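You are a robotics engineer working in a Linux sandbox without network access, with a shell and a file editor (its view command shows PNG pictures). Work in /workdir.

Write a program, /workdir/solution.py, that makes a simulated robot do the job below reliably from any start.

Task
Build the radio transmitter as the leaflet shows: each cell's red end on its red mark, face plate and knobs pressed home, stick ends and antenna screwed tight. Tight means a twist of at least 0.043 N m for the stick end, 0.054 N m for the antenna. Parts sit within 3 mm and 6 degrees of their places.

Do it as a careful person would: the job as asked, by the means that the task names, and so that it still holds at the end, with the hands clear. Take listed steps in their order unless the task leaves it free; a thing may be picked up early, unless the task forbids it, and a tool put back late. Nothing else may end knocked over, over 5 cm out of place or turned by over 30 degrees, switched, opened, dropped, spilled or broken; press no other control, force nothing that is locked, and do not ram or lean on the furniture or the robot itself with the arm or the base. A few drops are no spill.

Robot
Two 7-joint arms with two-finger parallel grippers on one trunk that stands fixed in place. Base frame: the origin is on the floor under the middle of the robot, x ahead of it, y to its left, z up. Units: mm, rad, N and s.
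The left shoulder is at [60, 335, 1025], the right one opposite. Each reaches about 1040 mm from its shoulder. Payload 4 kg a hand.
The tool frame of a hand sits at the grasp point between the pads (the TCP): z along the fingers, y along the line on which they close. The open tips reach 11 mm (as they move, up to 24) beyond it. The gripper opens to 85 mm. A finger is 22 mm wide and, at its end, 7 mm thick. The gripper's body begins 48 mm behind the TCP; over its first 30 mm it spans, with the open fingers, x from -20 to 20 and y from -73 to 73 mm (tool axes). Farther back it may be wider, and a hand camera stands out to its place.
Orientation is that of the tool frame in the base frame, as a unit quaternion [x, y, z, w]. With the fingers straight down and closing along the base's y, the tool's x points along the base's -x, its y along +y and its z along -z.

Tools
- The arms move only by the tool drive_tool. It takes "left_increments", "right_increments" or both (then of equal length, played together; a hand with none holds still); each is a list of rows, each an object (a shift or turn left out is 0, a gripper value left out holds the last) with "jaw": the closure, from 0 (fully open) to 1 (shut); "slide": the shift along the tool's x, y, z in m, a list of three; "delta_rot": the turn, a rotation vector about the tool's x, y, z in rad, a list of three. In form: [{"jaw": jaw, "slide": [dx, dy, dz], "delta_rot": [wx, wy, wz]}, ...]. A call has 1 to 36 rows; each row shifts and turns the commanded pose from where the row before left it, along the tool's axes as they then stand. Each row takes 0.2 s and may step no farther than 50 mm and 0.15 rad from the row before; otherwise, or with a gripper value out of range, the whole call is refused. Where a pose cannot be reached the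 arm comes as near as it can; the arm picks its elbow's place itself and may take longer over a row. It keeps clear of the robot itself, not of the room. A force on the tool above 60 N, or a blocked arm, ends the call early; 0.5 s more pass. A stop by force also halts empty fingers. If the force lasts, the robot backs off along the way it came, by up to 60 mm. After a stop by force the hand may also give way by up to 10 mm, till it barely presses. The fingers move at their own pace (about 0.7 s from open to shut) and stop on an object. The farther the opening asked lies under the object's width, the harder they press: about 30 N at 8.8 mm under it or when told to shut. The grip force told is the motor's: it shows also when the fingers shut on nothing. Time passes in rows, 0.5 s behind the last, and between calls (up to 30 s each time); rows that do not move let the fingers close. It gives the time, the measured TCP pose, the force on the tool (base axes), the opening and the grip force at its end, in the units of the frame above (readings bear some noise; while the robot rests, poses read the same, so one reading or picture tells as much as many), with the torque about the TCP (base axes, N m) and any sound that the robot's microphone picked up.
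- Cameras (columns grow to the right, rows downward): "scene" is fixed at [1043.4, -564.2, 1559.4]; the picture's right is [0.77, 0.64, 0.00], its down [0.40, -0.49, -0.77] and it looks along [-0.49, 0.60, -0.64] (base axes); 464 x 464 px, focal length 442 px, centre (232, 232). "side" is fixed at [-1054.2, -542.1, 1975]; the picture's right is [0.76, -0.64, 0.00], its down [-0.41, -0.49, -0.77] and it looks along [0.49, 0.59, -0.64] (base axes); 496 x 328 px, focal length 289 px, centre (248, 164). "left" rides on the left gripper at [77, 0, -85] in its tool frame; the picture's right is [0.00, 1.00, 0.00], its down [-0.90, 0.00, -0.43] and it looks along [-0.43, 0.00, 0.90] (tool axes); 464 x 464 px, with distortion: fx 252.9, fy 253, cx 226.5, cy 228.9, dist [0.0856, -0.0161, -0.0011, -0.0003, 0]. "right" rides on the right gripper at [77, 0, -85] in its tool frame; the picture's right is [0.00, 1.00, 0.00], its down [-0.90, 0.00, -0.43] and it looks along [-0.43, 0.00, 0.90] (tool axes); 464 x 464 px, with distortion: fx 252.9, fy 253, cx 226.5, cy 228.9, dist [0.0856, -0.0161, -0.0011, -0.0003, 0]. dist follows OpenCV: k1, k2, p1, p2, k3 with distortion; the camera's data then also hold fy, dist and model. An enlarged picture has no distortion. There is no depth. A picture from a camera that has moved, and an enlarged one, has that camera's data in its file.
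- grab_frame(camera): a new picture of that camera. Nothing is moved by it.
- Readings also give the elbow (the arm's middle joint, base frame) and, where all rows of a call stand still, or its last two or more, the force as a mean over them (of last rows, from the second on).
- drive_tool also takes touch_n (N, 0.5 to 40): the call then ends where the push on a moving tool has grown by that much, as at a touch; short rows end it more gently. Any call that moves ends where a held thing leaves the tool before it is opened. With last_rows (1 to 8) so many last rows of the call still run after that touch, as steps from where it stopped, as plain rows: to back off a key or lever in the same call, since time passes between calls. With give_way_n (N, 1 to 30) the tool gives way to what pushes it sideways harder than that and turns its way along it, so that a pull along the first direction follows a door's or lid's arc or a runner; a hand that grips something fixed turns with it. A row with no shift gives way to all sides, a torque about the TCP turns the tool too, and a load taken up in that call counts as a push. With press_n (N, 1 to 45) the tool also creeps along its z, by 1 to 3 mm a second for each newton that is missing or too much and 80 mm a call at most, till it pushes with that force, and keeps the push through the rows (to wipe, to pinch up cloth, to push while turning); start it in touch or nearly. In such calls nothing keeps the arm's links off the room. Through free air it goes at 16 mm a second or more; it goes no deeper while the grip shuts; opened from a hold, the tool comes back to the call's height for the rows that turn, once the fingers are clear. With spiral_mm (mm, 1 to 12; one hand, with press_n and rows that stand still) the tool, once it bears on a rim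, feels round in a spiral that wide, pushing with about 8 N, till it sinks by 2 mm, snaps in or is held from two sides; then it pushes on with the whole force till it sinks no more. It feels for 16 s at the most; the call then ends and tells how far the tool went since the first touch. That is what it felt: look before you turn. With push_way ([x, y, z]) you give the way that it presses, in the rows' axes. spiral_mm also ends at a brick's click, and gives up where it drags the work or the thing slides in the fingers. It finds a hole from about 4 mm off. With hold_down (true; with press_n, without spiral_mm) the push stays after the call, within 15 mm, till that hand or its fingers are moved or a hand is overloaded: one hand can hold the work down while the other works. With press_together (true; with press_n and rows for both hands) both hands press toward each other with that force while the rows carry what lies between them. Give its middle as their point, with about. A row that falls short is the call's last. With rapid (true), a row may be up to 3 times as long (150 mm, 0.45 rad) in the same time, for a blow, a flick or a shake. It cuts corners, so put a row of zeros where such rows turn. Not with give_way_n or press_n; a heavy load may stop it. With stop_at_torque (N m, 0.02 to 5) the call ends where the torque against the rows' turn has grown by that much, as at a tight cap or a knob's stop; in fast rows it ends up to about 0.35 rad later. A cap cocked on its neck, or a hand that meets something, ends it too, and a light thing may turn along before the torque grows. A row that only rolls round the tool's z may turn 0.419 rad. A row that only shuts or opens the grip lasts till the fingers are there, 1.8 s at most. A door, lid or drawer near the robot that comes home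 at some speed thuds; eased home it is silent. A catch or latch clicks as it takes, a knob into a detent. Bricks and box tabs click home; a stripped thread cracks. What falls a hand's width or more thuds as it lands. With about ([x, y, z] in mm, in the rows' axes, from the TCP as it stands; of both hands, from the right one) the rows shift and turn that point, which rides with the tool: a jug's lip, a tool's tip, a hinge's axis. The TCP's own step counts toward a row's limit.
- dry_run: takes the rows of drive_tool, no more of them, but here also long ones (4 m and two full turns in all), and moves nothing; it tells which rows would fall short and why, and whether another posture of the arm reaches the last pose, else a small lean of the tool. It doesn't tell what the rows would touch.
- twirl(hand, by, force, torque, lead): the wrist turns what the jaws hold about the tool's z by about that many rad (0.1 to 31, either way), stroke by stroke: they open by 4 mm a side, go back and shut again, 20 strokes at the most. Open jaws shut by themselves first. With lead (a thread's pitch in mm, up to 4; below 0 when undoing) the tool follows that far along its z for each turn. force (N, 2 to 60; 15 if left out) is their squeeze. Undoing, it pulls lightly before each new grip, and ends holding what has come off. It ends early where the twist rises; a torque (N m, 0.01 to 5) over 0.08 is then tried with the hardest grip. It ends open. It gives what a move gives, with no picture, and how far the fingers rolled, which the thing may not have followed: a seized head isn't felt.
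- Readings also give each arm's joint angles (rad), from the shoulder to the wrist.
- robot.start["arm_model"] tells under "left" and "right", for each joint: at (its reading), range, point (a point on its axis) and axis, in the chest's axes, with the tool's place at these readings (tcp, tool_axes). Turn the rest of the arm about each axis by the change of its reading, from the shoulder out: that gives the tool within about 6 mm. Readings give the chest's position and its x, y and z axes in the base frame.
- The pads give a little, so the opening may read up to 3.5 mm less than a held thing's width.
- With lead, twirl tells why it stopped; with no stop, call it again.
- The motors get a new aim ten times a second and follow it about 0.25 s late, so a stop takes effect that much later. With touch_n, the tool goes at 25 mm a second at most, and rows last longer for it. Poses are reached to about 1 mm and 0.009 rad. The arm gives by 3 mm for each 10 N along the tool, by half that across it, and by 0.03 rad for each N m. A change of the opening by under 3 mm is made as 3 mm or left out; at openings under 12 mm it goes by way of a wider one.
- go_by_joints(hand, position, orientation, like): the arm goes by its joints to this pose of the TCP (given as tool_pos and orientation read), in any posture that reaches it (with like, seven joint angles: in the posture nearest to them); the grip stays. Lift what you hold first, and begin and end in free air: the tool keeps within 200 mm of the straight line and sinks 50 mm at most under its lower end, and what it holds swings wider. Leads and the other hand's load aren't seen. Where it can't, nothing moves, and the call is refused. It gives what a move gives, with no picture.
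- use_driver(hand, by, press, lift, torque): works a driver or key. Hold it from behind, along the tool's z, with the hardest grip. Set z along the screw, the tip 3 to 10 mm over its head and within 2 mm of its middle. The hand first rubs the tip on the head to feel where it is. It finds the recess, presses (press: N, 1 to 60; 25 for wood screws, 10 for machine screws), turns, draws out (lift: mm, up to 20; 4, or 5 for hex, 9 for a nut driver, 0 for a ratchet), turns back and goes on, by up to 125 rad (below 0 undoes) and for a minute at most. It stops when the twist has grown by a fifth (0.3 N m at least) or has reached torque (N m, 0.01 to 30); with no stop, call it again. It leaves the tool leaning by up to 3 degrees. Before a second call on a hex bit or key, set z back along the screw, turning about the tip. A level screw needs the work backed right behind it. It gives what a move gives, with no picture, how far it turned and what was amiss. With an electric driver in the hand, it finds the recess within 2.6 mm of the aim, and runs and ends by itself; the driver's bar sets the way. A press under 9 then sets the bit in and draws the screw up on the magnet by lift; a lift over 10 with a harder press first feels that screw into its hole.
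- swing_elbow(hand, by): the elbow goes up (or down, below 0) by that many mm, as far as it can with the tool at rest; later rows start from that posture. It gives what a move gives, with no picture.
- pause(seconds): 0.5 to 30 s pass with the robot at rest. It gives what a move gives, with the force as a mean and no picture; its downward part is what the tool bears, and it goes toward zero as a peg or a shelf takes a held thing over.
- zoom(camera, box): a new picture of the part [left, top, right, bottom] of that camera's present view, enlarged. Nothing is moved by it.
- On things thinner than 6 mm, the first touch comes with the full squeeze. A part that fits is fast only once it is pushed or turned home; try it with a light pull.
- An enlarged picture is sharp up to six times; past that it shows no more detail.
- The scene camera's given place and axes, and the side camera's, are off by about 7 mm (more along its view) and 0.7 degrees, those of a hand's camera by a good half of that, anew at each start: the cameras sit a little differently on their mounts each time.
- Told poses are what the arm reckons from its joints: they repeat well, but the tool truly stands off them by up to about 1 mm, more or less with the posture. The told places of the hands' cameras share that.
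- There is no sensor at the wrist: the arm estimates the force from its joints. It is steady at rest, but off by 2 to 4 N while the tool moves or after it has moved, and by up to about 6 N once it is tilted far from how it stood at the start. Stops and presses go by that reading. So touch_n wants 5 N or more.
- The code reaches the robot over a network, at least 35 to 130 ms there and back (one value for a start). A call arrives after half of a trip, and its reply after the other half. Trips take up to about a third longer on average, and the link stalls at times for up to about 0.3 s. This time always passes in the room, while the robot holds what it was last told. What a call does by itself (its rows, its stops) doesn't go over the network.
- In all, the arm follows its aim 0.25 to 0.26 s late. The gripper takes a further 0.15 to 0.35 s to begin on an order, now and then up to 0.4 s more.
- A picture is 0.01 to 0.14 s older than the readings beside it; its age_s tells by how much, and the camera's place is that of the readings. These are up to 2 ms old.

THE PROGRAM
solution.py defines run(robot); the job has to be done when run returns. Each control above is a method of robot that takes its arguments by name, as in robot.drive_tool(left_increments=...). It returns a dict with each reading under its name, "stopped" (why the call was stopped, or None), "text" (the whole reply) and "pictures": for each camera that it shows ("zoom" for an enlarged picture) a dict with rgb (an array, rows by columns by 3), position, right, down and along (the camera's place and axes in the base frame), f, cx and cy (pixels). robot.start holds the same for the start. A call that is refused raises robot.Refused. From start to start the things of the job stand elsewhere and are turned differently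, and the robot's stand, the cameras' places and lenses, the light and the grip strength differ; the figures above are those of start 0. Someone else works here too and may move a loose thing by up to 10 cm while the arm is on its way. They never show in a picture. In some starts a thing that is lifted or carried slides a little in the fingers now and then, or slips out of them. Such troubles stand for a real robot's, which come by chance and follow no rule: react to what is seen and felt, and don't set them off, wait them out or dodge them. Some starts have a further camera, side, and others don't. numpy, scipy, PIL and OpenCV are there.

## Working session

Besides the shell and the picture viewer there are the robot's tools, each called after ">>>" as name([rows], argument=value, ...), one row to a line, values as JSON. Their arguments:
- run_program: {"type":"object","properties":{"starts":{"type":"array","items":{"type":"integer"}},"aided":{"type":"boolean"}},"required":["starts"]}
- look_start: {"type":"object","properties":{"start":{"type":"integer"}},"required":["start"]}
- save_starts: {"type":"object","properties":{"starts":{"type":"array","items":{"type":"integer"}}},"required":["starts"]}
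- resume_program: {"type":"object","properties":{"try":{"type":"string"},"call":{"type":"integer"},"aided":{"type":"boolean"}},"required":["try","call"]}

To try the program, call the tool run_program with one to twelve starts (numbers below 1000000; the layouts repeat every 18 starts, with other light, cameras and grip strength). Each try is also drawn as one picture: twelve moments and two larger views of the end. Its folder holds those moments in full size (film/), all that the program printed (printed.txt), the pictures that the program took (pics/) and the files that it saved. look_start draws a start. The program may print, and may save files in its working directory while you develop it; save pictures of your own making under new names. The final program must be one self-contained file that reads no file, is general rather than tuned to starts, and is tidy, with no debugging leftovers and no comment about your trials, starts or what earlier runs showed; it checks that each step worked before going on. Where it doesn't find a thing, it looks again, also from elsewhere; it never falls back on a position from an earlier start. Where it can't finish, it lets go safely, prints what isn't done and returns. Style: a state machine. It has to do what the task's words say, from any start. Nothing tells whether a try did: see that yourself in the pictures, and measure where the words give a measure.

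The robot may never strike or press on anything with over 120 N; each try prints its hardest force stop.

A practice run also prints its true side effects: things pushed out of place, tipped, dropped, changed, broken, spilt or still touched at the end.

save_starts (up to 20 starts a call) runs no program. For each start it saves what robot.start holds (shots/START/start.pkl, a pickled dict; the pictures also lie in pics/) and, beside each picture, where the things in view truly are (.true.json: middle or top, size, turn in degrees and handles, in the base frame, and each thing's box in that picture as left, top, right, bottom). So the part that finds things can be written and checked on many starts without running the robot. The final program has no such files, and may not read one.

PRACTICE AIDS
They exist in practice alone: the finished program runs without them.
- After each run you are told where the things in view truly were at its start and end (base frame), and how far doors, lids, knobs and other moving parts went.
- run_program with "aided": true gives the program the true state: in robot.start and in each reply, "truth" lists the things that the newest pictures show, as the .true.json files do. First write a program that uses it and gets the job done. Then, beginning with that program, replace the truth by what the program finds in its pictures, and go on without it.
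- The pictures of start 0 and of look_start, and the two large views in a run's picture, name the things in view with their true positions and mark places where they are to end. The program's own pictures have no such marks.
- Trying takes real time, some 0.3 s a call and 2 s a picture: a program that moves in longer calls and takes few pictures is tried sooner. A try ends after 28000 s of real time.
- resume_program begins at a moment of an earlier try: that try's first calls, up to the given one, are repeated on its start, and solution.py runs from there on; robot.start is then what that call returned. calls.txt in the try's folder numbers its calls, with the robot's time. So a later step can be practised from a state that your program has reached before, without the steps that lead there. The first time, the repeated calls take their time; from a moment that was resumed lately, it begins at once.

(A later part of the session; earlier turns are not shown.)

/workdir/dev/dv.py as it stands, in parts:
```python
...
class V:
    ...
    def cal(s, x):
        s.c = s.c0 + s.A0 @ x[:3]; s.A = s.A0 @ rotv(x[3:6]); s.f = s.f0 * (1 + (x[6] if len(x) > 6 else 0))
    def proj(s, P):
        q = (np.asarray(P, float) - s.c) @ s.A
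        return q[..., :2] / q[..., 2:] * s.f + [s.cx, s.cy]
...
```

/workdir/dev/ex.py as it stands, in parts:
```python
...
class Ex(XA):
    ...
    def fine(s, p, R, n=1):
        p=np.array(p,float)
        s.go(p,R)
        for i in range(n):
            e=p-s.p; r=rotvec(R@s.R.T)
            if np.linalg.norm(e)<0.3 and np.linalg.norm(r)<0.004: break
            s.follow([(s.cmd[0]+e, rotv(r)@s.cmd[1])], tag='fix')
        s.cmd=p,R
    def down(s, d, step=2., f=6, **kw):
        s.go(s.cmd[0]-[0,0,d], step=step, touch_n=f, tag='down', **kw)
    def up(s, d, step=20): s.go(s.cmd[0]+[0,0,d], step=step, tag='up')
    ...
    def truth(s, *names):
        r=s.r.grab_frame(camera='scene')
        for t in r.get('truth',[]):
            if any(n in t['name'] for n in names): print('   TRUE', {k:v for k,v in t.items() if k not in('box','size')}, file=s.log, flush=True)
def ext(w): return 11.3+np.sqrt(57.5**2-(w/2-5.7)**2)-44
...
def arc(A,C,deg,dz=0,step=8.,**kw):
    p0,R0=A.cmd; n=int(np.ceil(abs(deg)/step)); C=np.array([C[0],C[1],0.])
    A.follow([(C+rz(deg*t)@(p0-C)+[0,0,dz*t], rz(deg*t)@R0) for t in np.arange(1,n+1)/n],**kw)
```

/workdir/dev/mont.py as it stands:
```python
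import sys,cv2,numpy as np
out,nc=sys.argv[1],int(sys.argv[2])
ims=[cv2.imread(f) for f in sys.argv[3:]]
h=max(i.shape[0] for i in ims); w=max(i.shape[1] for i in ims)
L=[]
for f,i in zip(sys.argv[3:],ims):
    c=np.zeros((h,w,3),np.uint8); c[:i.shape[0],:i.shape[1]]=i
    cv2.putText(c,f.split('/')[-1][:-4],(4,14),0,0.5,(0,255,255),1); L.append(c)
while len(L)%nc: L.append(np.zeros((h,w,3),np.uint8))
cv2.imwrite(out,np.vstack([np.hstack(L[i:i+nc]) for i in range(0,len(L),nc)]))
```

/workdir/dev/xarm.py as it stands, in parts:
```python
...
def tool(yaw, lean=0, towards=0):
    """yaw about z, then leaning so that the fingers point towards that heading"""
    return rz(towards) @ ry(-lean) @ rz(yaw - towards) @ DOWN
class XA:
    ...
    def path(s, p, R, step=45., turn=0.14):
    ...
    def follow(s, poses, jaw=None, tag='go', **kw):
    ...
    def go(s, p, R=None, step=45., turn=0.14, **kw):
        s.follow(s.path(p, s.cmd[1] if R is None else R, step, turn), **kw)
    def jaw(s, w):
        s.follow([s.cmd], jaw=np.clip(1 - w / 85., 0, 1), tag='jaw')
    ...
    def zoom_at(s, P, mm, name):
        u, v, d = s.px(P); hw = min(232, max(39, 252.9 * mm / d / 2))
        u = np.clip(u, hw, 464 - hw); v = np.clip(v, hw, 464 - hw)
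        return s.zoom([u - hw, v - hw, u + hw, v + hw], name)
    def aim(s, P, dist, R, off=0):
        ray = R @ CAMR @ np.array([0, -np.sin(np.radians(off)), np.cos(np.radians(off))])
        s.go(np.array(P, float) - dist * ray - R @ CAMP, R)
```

```bash
cd /workdir/runs/015_start0; grep -v " up \|661.0\| go \| fix \| jaw \|, 4[0-9].0, 78\|turned" log.txt | cut -c1-330; tail -1 calls.txt
```

```text
r turn t 481.0 [710.6 -48.1 837.5] e [-0.3  0.3  0.9] [-0.1 -0.2 -0.1] F [-1.8  1.9 -0.2] M [-0.18 -0.1  -0.19] w 14.7 30.1 
   TRUE {'name': 'stick gimbal', 'centre': [716.0, -52.0, 782.0], 'yaw': -90.0, 'tilt': 0, 'foot_top_z': [756.0, 809.0]}
   TRUE {'name': 'stick end', 'centre': [716.0, -52.0, 812.0], 'yaw': -115.0, 'tilt': 0, 'foot_top_z': [800.0, 825.0]}
r turn t 492.5 [710.5 -48.3 836.4] e [-0.4  0.1 -0.2] [ 0.   0.3 -0. ] F [-0.7  2.8 -1.1] M [-0.22  0.02 -0.28] w 14.7 29.6 
   TRUE {'name': 'stick gimbal', 'centre': [716.0, -53.0, 782.0], 'yaw': -90.0, 'tilt': 0, 'foot_top_z': [756.0, 809.0]}
   TRUE {'name': 'stick end', 'centre': [716.0, -53.0, 812.0], 'yaw': 136.0, 'tilt': 0, 'foot_top_z': [800.0, 825.0]}
r turn t 503.6 [710.7 -47.2 837.2] e [-0.2  1.2  0.6] [-0.3  0.1 -0.2] F [-1.9  0.7 -0.6] M [-0.02 -0.23 -0.03] w 14.7 30.5 
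   TRUE {'name': 'stick gimbal', 'centre': [716.0, -53.0, 782.0], 'yaw': -91.0, 'tilt': 0, 'foot_top_z': [756.0, 809.0]}
   TRUE {'name': 'stick end', 'centre': [716.0, -53.0, 812.0], 'yaw': 25.0, 'tilt': 0, 'foot_top_z': [799.0, 824.0]}
r turn t 514.9 [710.5 -47.6 836.4] e [-0.4  0.8 -0.2] [-0.   0.2  0.2] F [-0.9  0.7 -1. ] M [ 0.01 -0.18 -0.14] w 14.7 29.7 
   TRUE {'name': 'stick gimbal', 'centre': [716.0, -53.0, 782.0], 'yaw': -91.0, 'tilt': 0, 'foot_top_z': [756.0, 809.0]}
   TRUE {'name': 'stick end', 'centre': [716.0, -53.0, 812.0], 'yaw': -85.0, 'tilt': 0, 'foot_top_z': [799.0, 824.0]}
r turn t 526.1 [710.4 -48.1 836.1] e [-0.5  0.3 -0.5] [-0.   0.2  0.1] F [-1.   2.3 -0.6] M [ 0.01 -0.09 -0.17] w 14.7 30.2 
   TRUE {'name': 'stick gimbal', 'centre': [716.0, -53.0, 782.0], 'yaw': -90.0, 'tilt': 0, 'foot_top_z': [756.0, 809.0]}
   TRUE {'name': 'stick end', 'centre': [716.0, -53.0, 811.0], 'yaw': 165.0, 'tilt': 0, 'foot_top_z': [799.0, 824.0]}
r turn t 537.2 [710.5 -48.3 836.4] e [-0.4  0.1 -0.2] [0.3 0.  0. ] F [-1.7  0.2 -0.4] M [ 0.14 -0.17  0.  ] w 14.7 29.9 
   TRUE {'name': 'stick gimbal', 'centre': [716.0, -53.0, 782.0], 'yaw': -90.0, 'tilt': 0, 'foot_top_z': [756.0, 809.0]}
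   TRUE {'name': 'stick end', 'centre': [716.0, -53.0, 811.0], 'yaw': 56.0, 'tilt': 0, 'foot_top_z': [799.0, 824.0]}
r turn t 548.5 [710.5 -48.2 837.3] e [-0.4  0.2  0.7] [ 0.1 -0.2 -0.1] F [-2.9  2.6  0.3] M [-0.13 -0.23  0.04] w 14.7 29.5 
   TRUE {'name': 'stick gimbal', 'centre': [716.0, -53.0, 782.0], 'yaw': -90.0, 'tilt': 0, 'foot_top_z': [756.0, 809.0]}
   TRUE {'name': 'stick end', 'centre': [716.0, -53.0, 811.0], 'yaw': -54.0, 'tilt': 0, 'foot_top_z': [798.0, 823.0]}
r turn t 559.6 [711.5 -48.9 836.5] e [ 0.6 -0.5 -0.1] [ 0.   0.1 -0.3] F [-2.   1.6 -0.3] M [-0.18 -0.01 -0.12] w 14.5 30.5 
   TRUE {'name': 'stick gimbal', 'centre': [716.0, -53.0, 782.0], 'yaw': -90.0, 'tilt': 0, 'foot_top_z': [756.0, 809.0]}
   TRUE {'name': 'stick end', 'centre': [716.0, -53.0, 811.0], 'yaw': -164.0, 'tilt': 0, 'foot_top_z': [798.0, 823.0]}
r turn t 570.9 [710.4 -47.6 837.6] e [-0.5  0.8  1. ] [-0.3 -0.2  0.1] F [-2.4  1.5 -0.5] M [-0.21 -0.14  0.03] w 14.7 30.1 
   TRUE {'name': 'stick gimbal', 'centre': [715.0, -52.0, 782.0], 'yaw': -91.0, 'tilt': 0, 'foot_top_z': [756.0, 809.0]}
   TRUE {'name': 'stick end', 'centre': [715.0, -52.0, 811.0], 'yaw': 147.0, 'tilt': 0, 'foot_top_z': [798.0, 823.0]}
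r turn t 582.2 [711.  -48.  836.6] e [ 0.1  0.4 -0. ] [ 0.1 -0.1  0.2] F [-1.9  2.2 -0.2] M [-0.25 -0.09 -0.21] w 14.7 30.1 
   TRUE {'name': 'stick gimbal', 'centre': [715.0, -52.0, 782.0], 'yaw': -91.0, 'tilt': 0, 'foot_top_z': [756.0, 809.0]}
   TRUE {'name': 'stick end', 'centre': [715.0, -52.0, 811.0], 'yaw': 147.0, 'tilt': 0, 'foot_top_z': [798.0, 823.0]}
r turn t 593.5 [710.6 -48.7 837.3] e [-0.3 -0.3  0.7] [-0.1  0.2 -0.1] F [-0.4  2.   0. ] M [-0.07  0.04 -0.05] w 14.7 29.5 
   TRUE {'name': 'stick gimbal', 'centre': [715.0, -53.0, 782.0], 'yaw': -91.0, 'tilt': 0, 'foot_top_z': [756.0, 809.0]}
   TRUE {'name': 'stick end', 'centre': [715.0, -53.0, 811.0], 'yaw': 147.0, 'tilt': 0, 'foot_top_z': [798.0, 823.0]}
r turn t 604.6 [711.3 -48.3 837.1] e [0.4 0.1 0.5] [-0.3 -0.1 -0.2] F [-1.7  1.5  0.9] M [-0.18 -0.17 -0.1 ] w 14.7 29.9 
   TRUE {'name': 'stick gimbal', 'centre': [715.0, -52.0, 782.0], 'yaw': -91.0, 'tilt': 0, 'foot_top_z': [756.0, 809.0]}
   TRUE {'name': 'stick end', 'centre': [715.0, -52.0, 811.0], 'yaw': 147.0, 'tilt': 0, 'foot_top_z': [798.0, 823.0]}
454 606.1 s zoom
```

```bash
cd /workdir/runs/015_start0; python3 ../../dev/mont.py ../../v/m1.png 4 a07.png b07.png a10.png b10.png u00.png u04.png u08.png u11.png; grep -i "heard" log.txt; cat printed.txt | head
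```

```text
(no output)
```

View /workdir/v/m1.png

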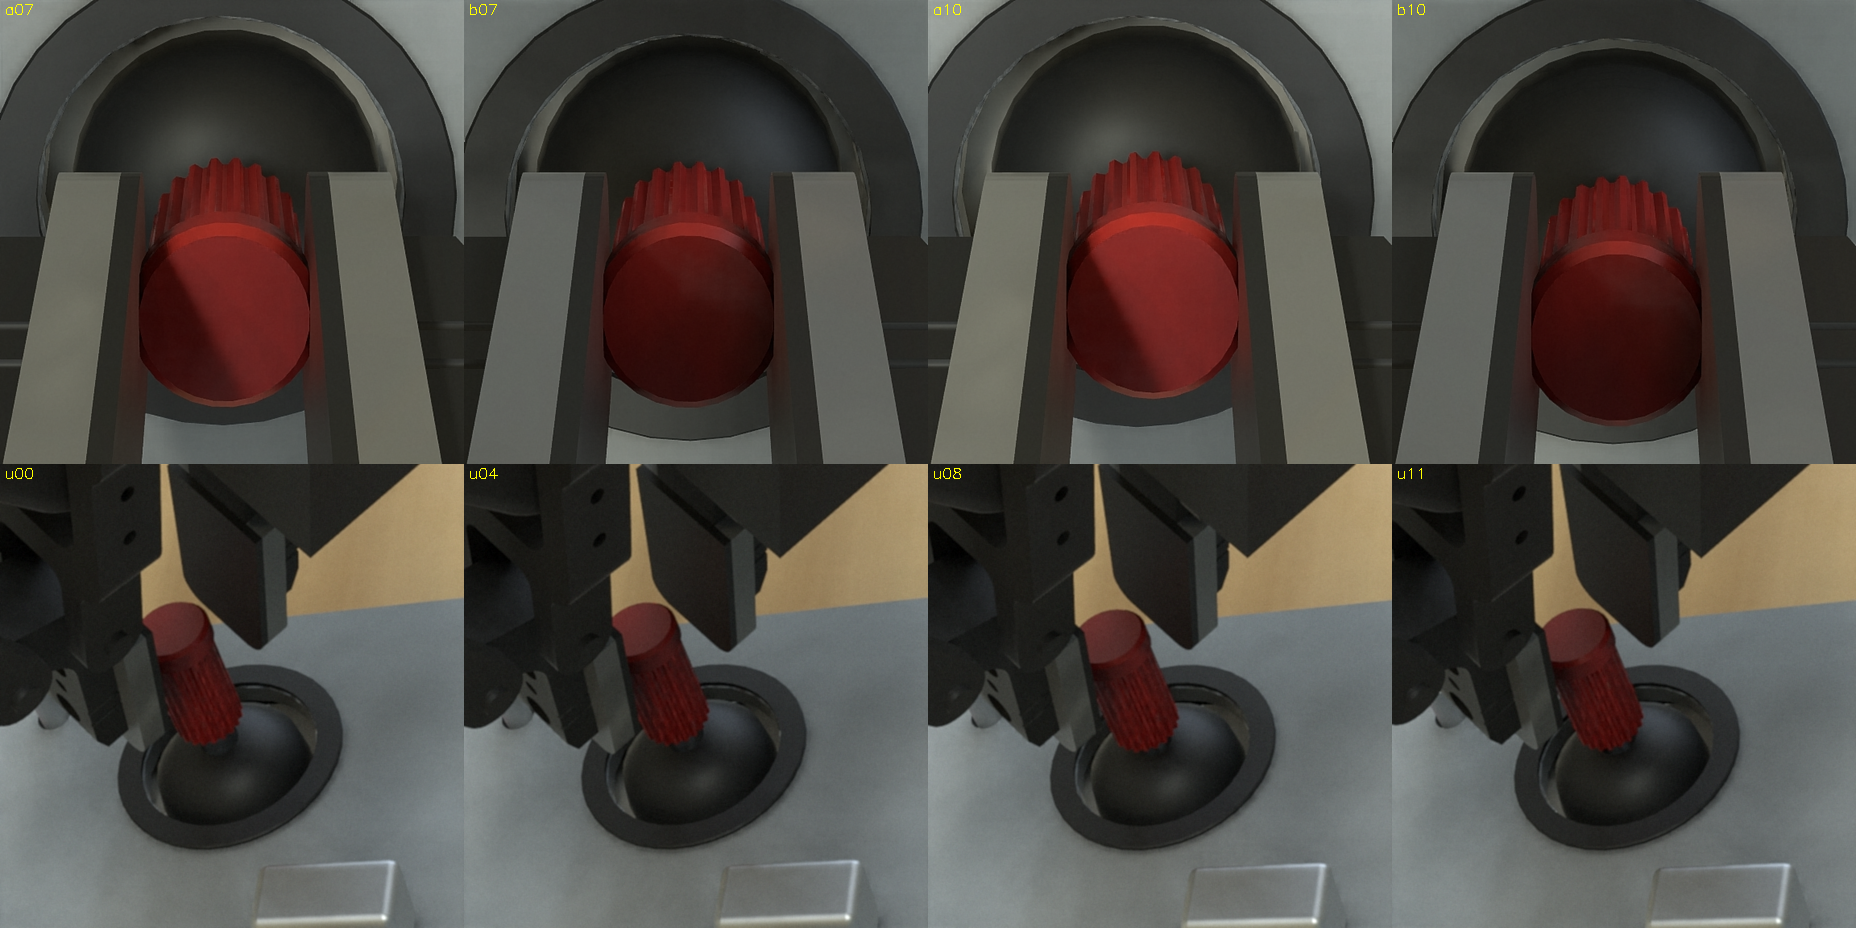

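```bash
cd /workdir; cat > solution.py <<'EOF'
import sys; sys.path.insert(0,'/workdir/dev')
from ex import *
def run(robot):
    log=open('log.txt','w')
    L,R=Ex(robot,'left',log),Ex(robot,'right',log)
    def pose(P,z,Rr,w): return np.array([P[0],P[1],z])-(ext(w)-6)*Rr[:,2]
    def grab(A,P,z,Rg,w):
        A.go([*A.cmd[0][:2],920]); A.go([*P,920],Rg,jaw=1-(w+12)/85); A.fine(pose(P,z,Rg,w)+[0,0,25],Rg); A.go(pose(P,z,Rg,w),step=10); A.jaw(0); A.up(100)
    def press(A,name,fs):
        for f in fs:
            A.follow([A.cmd]*5,press_n=f,push_way=(A.R.T@[0,0,-1]).tolist(),tag='press%d'%f); A.cmd=A.p,A.R; A.truth(name)
    L.go([450,380,1000],tool(150))
    Rg=tool(-150,10,30); grab(R,[565,22],765,Rg,27)
    S=[620,-66]; R.go(pose(S,860,Rg,27)); R.fine(pose(S,803+13,Rg,27),Rg); R.zoom_at(R.p+R.R@[0,0,20],70,'k0'); R.truth('menu'); R.down(18,step=1,f=5); R.truth('menu'); press(R,'menu',(6,10,15,20,26)); R.jaw(36); R.up(60); R.truth('menu')
    Rg=tool(-180+75,25,75); grab(R,[780,-277],775,Rg,13); R.truth('antenna')
    S=[759,-6]; R.go(pose(S,880,Rg,13)); R.fine(pose(S,804+23,Rg,13),Rg); R.zoom_at(R.p+R.R@[0,0,20],90,'k1'); R.truth('antenna'); R.down(18,step=1,f=5); R.truth('antenna')
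    L.aim([*S,810],330,tool(90,60,-60),12); L.zoom_at([*S,825],130,'k2')
    press(R,'antenna',(4,))
    arc(R,S,-100,press_n=4,push_way=(R.R.T@[0,0,-1]).tolist(),tag='turn'); R.truth('antenna'); L.zoom_at([*S,825],130,'k3')
    z=R.p[2]
    for i in range(23):
        R.jaw(22); arc(R,S,100,tag='back'); p=pose(S,0,Rg,13); p[2]=z-0.2*i; R.fine(p,Rg); R.jaw(0); arc(R,S,-100,tag='turn'); R.truth('antenna')
    R.jaw(22); L.zoom_at([*S,825],130,'k4'); L.zoom_at([*S,795],50,'k5');  R.truth('antenna')
EOF
```

```text
(no output)
```

>>> resume_program(try="015_start0", call=454, aided=true)

```text
start 0: the program ran to its end; ended at 915 s after 215 calls; force stops 0; side effects: none; picture: runs/016_start0/film.png
truly, at the start (base frame, mm): stick gimbal middle [528.0, -151.0, 778.0], turned 56.0 degrees; stick gimbal middle [765.0, -220.0, 778.0], turned -94.0 degrees; radio module middle [705.0, -270.0, 762.0], turned -6.0 degrees; display module middle [689.0, -192.0, 765.0], turned -43.0 degrees; round cell middle [570.0, -204.0, 761.0], turned 0.0 degrees; round cell middle [570.0, -266.0, 761.0], turned -180.0 degrees; stick end middle [609.0, -127.0, 759.0], turned 28.0 degrees; stick end middle [660.0, -277.0, 759.0], turned 163.0 degrees; trim knob middle [534.0, 237.0, 760.0], turned 114.0 degrees; trim knob middle [597.0, 191.0, 760.0], turned 18.0 degrees; face plate middle [710.0, 200.0, 774.0], turned -90.0 degrees; menu knob middle [565.0, 22.0, 760.0], turned 162.0 degrees; antenna middle [780.0, -277.0, 796.0], turned -90.0 degrees; folded teal t-shirt middle [638.0, -435.0, 771.0], turned -89.0 degrees; folded teal t-shirt middle [647.0, -442.0, 750.0], turned -91.0 degrees; gear grease jar middle [590.0, 370.0, 769.0], turned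 -90.0 degrees
truly, at the end (base frame, mm): stick gimbal middle [716.0, 41.0, 782.0], turned 89.0 degrees; stick gimbal middle [715.0, -52.0, 782.0], turned -91.0 degrees; stick end middle [715.0, -52.0, 811.0], turned 147.0 degrees; stick end middle [661.0, -273.0, 759.0], turned 80.0 degrees; face plate middle [685.0, -5.0, 795.0], turned -91.0 degrees; menu knob middle [620.0, -66.0, 797.0], turned 162.0 degrees; antenna middle [759.0, -6.0, 832.0], turned -91.0 degrees; transmitter case middle [685.0, -5.0, 775.0], turned -91.0 degrees; transmitter building board middle [665.0, -5.0, 752.0], turned -90.0 degrees; transmitter leaflet middle [971.0, 82.0, 873.0], turned -93.0 degrees; canopy polish bottle middle [665.0, 370.0, 789.0], turned -90.0 degrees; gear grease jar middle [590.0, 370.0, 769.0], turned -90.0 degrees; bearing oil bottle middle [740.0, 370.0, 780.0], turned -90.0 degrees; red towel middle [680.0, 537.0, 763.0], its own corners [[632.0, 520.0, 745.0], [622.0, 455.0, 746.0], [742.0, 552.0, 745.0], [727.0, 639.0, 752.0]], 21% lying open; caddy middle [695.0, 535.0, 756.0], turned -90.0 degrees
```

```bash
cd /workdir/runs/016_start0; grep -v " up \| go \| fix \| jaw \| back \|r turn" log.txt | sed "s/'foot_top_z'//;s/'name': //" | cut -c1-230; tail -1 calls.txt;  python3 ../../dev/mont.py ../../v/m1.png 3 k?.png
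```

```text
   TRUE {'menu knob', 'centre': [621.0, -66.0, 811.0], 'yaw': 162.0, 'tilt': 1, : [803.0, 819.0]}
r down t 626.5 [617.4 -67.7 820.4] e [ 0.1 -0.1  4.4] [-0.1  0.  -0.2] F [-2.5 -0.5  1. ] M [ 0.1  -0.19 -0.07] w 27.1 30.1 stopped in row 16 (right hand): TOUCH
   TRUE {'menu knob', 'centre': [621.0, -67.0, 798.0], 'yaw': 162.0, 'tilt': 1, : [790.0, 806.0]}
r press6 t 628.1 [617.5 -67.6 820.3] e [ 0.1  0.1 -0.1] [ 0.  -0.1  0.1] F [-4.  -1.   5.3] M [ 0.07 -0.19 -0.07] w 27.1 29.8 
   TRUE {'menu knob', 'centre': [621.0, -66.0, 798.0], 'yaw': 162.0, 'tilt': 1, : [789.0, 806.0]}
r press10 t 629.8 [617.5 -67.5 820.2] e [ 0.   0.1 -0.1] [ 0.  -0.1 -0.1] F [-5.7 -1.6 10. ] M [ 0.06 -0.17 -0.06] w 27.1 29.9 
   TRUE {'menu knob', 'centre': [621.0, -66.0, 798.0], 'yaw': 162.0, 'tilt': 1, : [789.0, 806.0]}
r press15 t 631.5 [617.5 -67.5 820. ] e [ 0.   0.  -0.2] [0.1 0.  0. ] F [-7.3 -2.3 14.7] M [ 0.07 -0.13 -0.06] w 27.1 29.6 
   TRUE {'menu knob', 'centre': [621.0, -66.0, 797.0], 'yaw': 162.0, 'tilt': 1, : [789.0, 806.0]}
r press20 t 633.2 [617.1 -67.3 818.6] e [-0.4  0.2 -1.4] [ 0.1 -0.1  0. ] F [-8.8 -3.4 19.8] M [-0.02 -0.01  0.09] w 27.1 30.4 
     ['heard: snap']
   TRUE {'menu knob', 'centre': [621.0, -66.0, 797.0], 'yaw': 162.0, 'tilt': 0, : [789.0, 805.0]}
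r press26 t 634.9 [618.9 -66.4 813.4] e [ 1.8  0.9 -5.2] [ 0.2 -0.3  0.1] F [-6.6 -1.1 22.1] M [ 0.   -0.15  0.16] w 27.1 29.3 
   TRUE {'menu knob', 'centre': [621.0, -66.0, 797.0], 'yaw': 162.0, 'tilt': 0, : [789.0, 805.0]}
   TRUE {'menu knob', 'centre': [621.0, -66.0, 797.0], 'yaw': 162.0, 'tilt': 0, : [789.0, 805.0]}
   TRUE {'antenna', 'centre': [780.0, -276.0, 895.0], 'yaw': -90.0, 'tilt': 0, : [851.0, 939.0]}
   TRUE {'antenna', 'centre': [759.0, -6.0, 849.0], 'yaw': -91.0, 'tilt': 0, : [805.0, 893.0]}
r down t 656.1 [757.2 -13.2 831. ] e [0.3 0.5 5. ] [-0.4  0.  -0.2] F [-0.7  0.6  1. ] M [0.13 0.15 0.1 ] w 13.6 30.0 stopped in row 18 (right hand): TOUCH
   TRUE {'antenna', 'centre': [760.0, -6.0, 835.0], 'yaw': -91.0, 'tilt': 0, : [791.0, 879.0]}
r press4 t 661.6 [757.3 -13.2 831. ] e [0.1 0.  0. ] [-0.  -0.   0.1] F [-2.7  0.   4.2] M [0.09 0.2  0.11] w 13.6 29.4 
   TRUE {'antenna', 'centre': [760.0, -6.0, 835.0], 'yaw': -91.0, 'tilt': 0, : [791.0, 879.0]}
   TRUE {'antenna', 'centre': [760.0, -6.0, 835.0], 'yaw': 169.0, 'tilt': 0, : [791.0, 879.0]}
   TRUE {'antenna', 'centre': [760.0, -6.0, 835.0], 'yaw': 69.0, 'tilt': 0, : [791.0, 879.0]}
   TRUE {'antenna', 'centre': [760.0, -6.0, 834.0], 'yaw': -31.0, 'tilt': 0, : [790.0, 878.0]}
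   TRUE {'antenna', 'centre': [760.0, -6.0, 834.0], 'yaw': -131.0, 'tilt': 0, : [790.0, 878.0]}
   TRUE {'antenna', 'centre': [760.0, -6.0, 834.0], 'yaw': 129.0, 'tilt': 0, : [790.0, 878.0]}
   TRUE {'antenna', 'centre': [760.0, -6.0, 834.0], 'yaw': 30.0, 'tilt': 0, : [790.0, 878.0]}
   TRUE {'antenna', 'centre': [760.0, -6.0, 834.0], 'yaw': -71.0, 'tilt': 0, : [790.0, 878.0]}
   TRUE {'antenna', 'centre': [760.0, -6.0, 833.0], 'yaw': -170.0, 'tilt': 0, : [789.0, 877.0]}
   TRUE {'antenna', 'centre': [759.0, -6.0, 833.0], 'yaw': 89.0, 'tilt': 0, : [789.0, 877.0]}
   TRUE {'antenna', 'centre': [760.0, -6.0, 832.0], 'yaw': -10.0, 'tilt': 0, : [788.0, 876.0]}
   TRUE {'antenna', 'centre': [759.0, -6.0, 833.0], 'yaw': -91.0, 'tilt': 0, : [789.0, 877.0]}
   TRUE {'antenna', 'centre': [759.0, -6.0, 832.0], 'yaw': -91.0, 'tilt': 0, : [788.0, 876.0]}
   TRUE {'antenna', 'centre': [759.0, -6.0, 832.0], 'yaw': -91.0, 'tilt': 0, : [788.0, 876.0]}
   TRUE {'antenna', 'centre': [759.0, -6.0, 832.0], 'yaw': -91.0, 'tilt': 0, : [788.0, 876.0]}
   TRUE {'antenna', 'centre': [759.0, -6.0, 832.0], 'yaw': -91.0, 'tilt': 0, : [788.0, 876.0]}
   TRUE {'antenna', 'centre': [759.0, -6.0, 832.0], 'yaw': -91.0, 'tilt': 0, : [788.0, 876.0]}
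   TRUE {'antenna', 'centre': [759.0, -6.0, 832.0], 'yaw': -91.0, 'tilt': 0, : [788.0, 876.0]}
   TRUE {'antenna', 'centre': [759.0, -6.0, 832.0], 'yaw': -91.0, 'tilt': 0, : [788.0, 876.0]}
   TRUE {'antenna', 'centre': [759.0, -6.0, 832.0], 'yaw': -91.0, 'tilt': 0, : [788.0, 876.0]}
   TRUE {'antenna', 'centre': [759.0, -6.0, 832.0], 'yaw': -91.0, 'tilt': 0, : [788.0, 876.0]}
   TRUE {'antenna', 'centre': [759.0, -6.0, 832.0], 'yaw': -91.0, 'tilt': 0, : [788.0, 876.0]}
   TRUE {'antenna', 'centre': [759.0, -6.0, 832.0], 'yaw': -91.0, 'tilt': 0, : [788.0, 876.0]}
   TRUE {'antenna', 'centre': [759.0, -6.0, 832.0], 'yaw': -91.0, 'tilt': 0, : [788.0, 876.0]}
   TRUE {'antenna', 'centre': [759.0, -6.0, 832.0], 'yaw': -91.0, 'tilt': 0, : [788.0, 876.0]}
   TRUE {'antenna', 'centre': [759.0, -6.0, 832.0], 'yaw': -91.0, 'tilt': 0, : [788.0, 876.0]}
669 914.5 s grab_frame
```

View /workdir/v/m1.png

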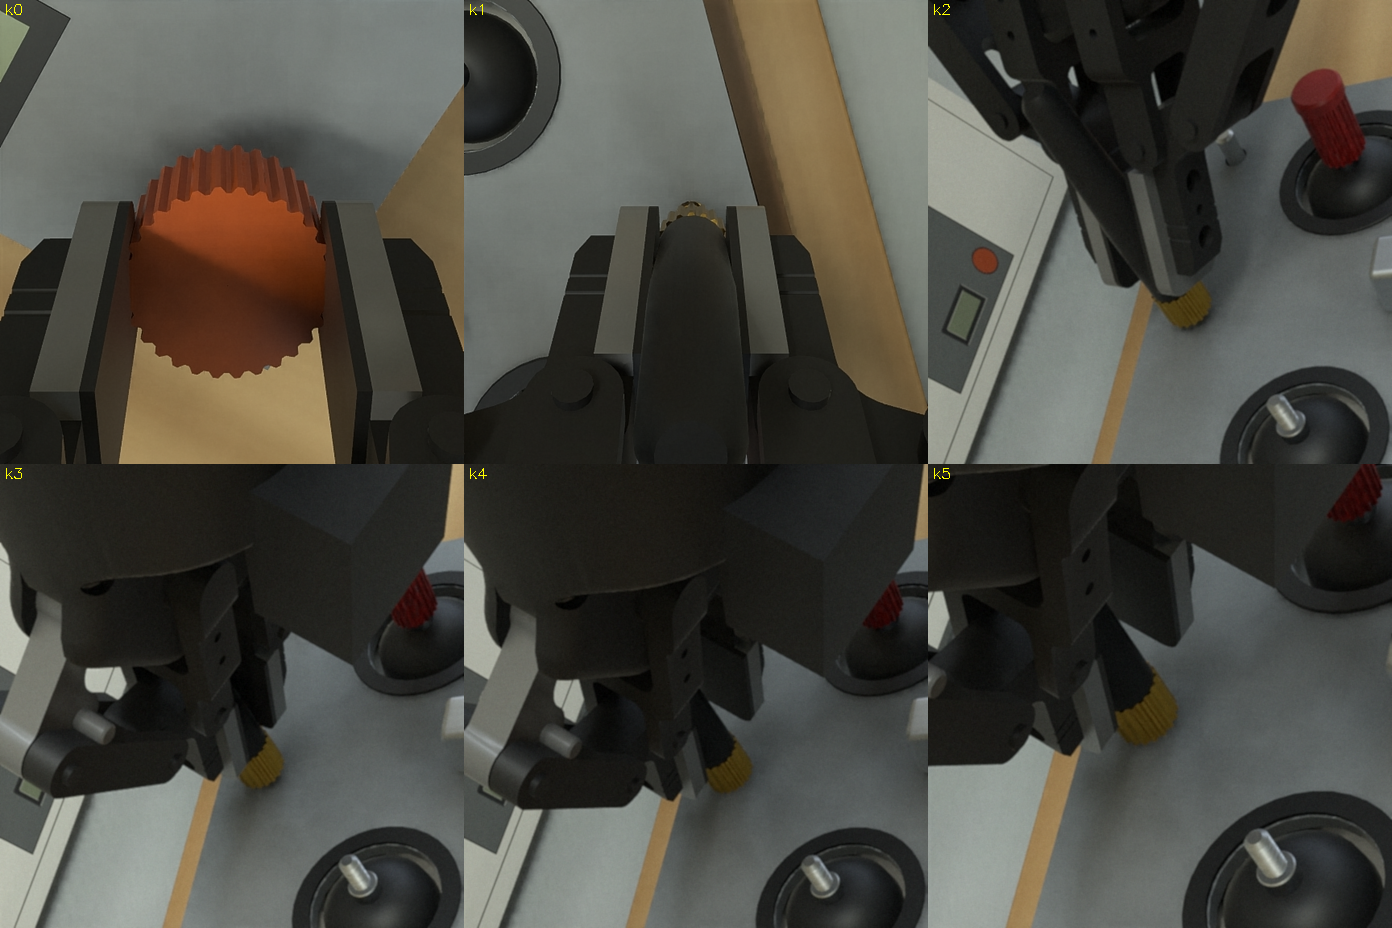

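```bash
cd /workdir; cat > dev/t2.py <<'EOF'
from dv import *
d='/workdir/runs/005_start0/'
pc=pickle.load(open('/workdir/dev/p_case2.pkl','rb'))
out=[]
for j in (0,1,2,3):
    v=V(d+f'grip{j}'); v.cal(np.array([pc[f'l{i}'] for i in range(7)])*[1,1,1,1e-3,1e-3,1e-3,1e-3])
    p,R,w=pickle.load(open(d+f'grip{j}_pose.pkl','rb'))
    k=2.4; a=np.arange(-120,120,1/k); z=np.arange(-190,40,1/k); A,Z=np.meshgrid(a,z)
    P=p+(A[...,None]*R[:,0 if j==0 else 1])+Z[...,None]*R[:,2]
    uv=v.proj(P).astype(np.float32); im=cv2.remap(v.rgb[:,:,::-1],uv[...,0],uv[...,1],cv2.INTER_CUBIC)
    im=(255*(im/255.)**0.55).astype(np.uint8)
    for x in range(-120,120,20):
        cv2.putText(im,str(x),(int((x+120)*k),10),0,0.33,(0,255,255))
        for zz in range(-180,40,20): cv2.circle(im,(int((x+120)*k),int((zz+190)*k)),1,(0,0,255),-1); cv2.putText(im,str(zz),(0,int((zz+190)*k)),0,0.33,(0,255,255))
    out.append(im)
cv2.imwrite('/workdir/v/m1.png',np.vstack([np.hstack(out[:2]),np.hstack(out[2:])]))
EOF
cd dev; python3 t2.py; cd ..; grep -hv "stick\|knob\|cell\|module\|antenna\|==\|plate" v/all.txt | awk '{$1=$1};1' | sort | uniq -c | sort -k2 | awk '{k=$2" "$3; if(c[k]++<2) print}'
```

```text
      1 canopy polish bottle [665.0, 370.0, 789.0] [38.0, 38.0, 99.0] -90.0 0 [740.0, 839.0]
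      1 canopy polish bottle [665.0, 420.0, 789.0] [38.0, 38.0, 99.0] -90.0 0 [740.0, 839.0]
      1 folded teal t-shirt [638.0, -335.0, 771.0] [215.0, 244.0, 21.0] -89.0 0 [761.0, 781.0]
      9 folded teal t-shirt [638.0, -385.0, 771.0] [215.0, 244.0, 21.0] -89.0 0 [761.0, 781.0]
      2 gear grease jar [590.0, 370.0, 769.0] [46.0, 46.0, 59.0] -90.0 0 [740.0, 799.0]
      6 gear grease jar [590.0, 420.0, 769.0] [46.0, 46.0, 59.0] -90.0 0 [740.0, 799.0]
      1 transmitter building board [665.0, -5.0, 752.0] [600.0, 290.0, 24.0] -90.0 0 [740.0, 764.0]
      1 transmitter building board [665.0, -55.0, 752.0] [600.0, 290.0, 24.0] -90.0 0 [740.0, 764.0]
      1 transmitter case [685.0, -5.0, 775.0] [170.0, 180.0, 47.0] -90.0 0 [752.0, 799.0]
      8 transmitter case [685.0, 45.0, 775.0] [170.0, 180.0, 47.0] -90.0 0 [752.0, 799.0]
```

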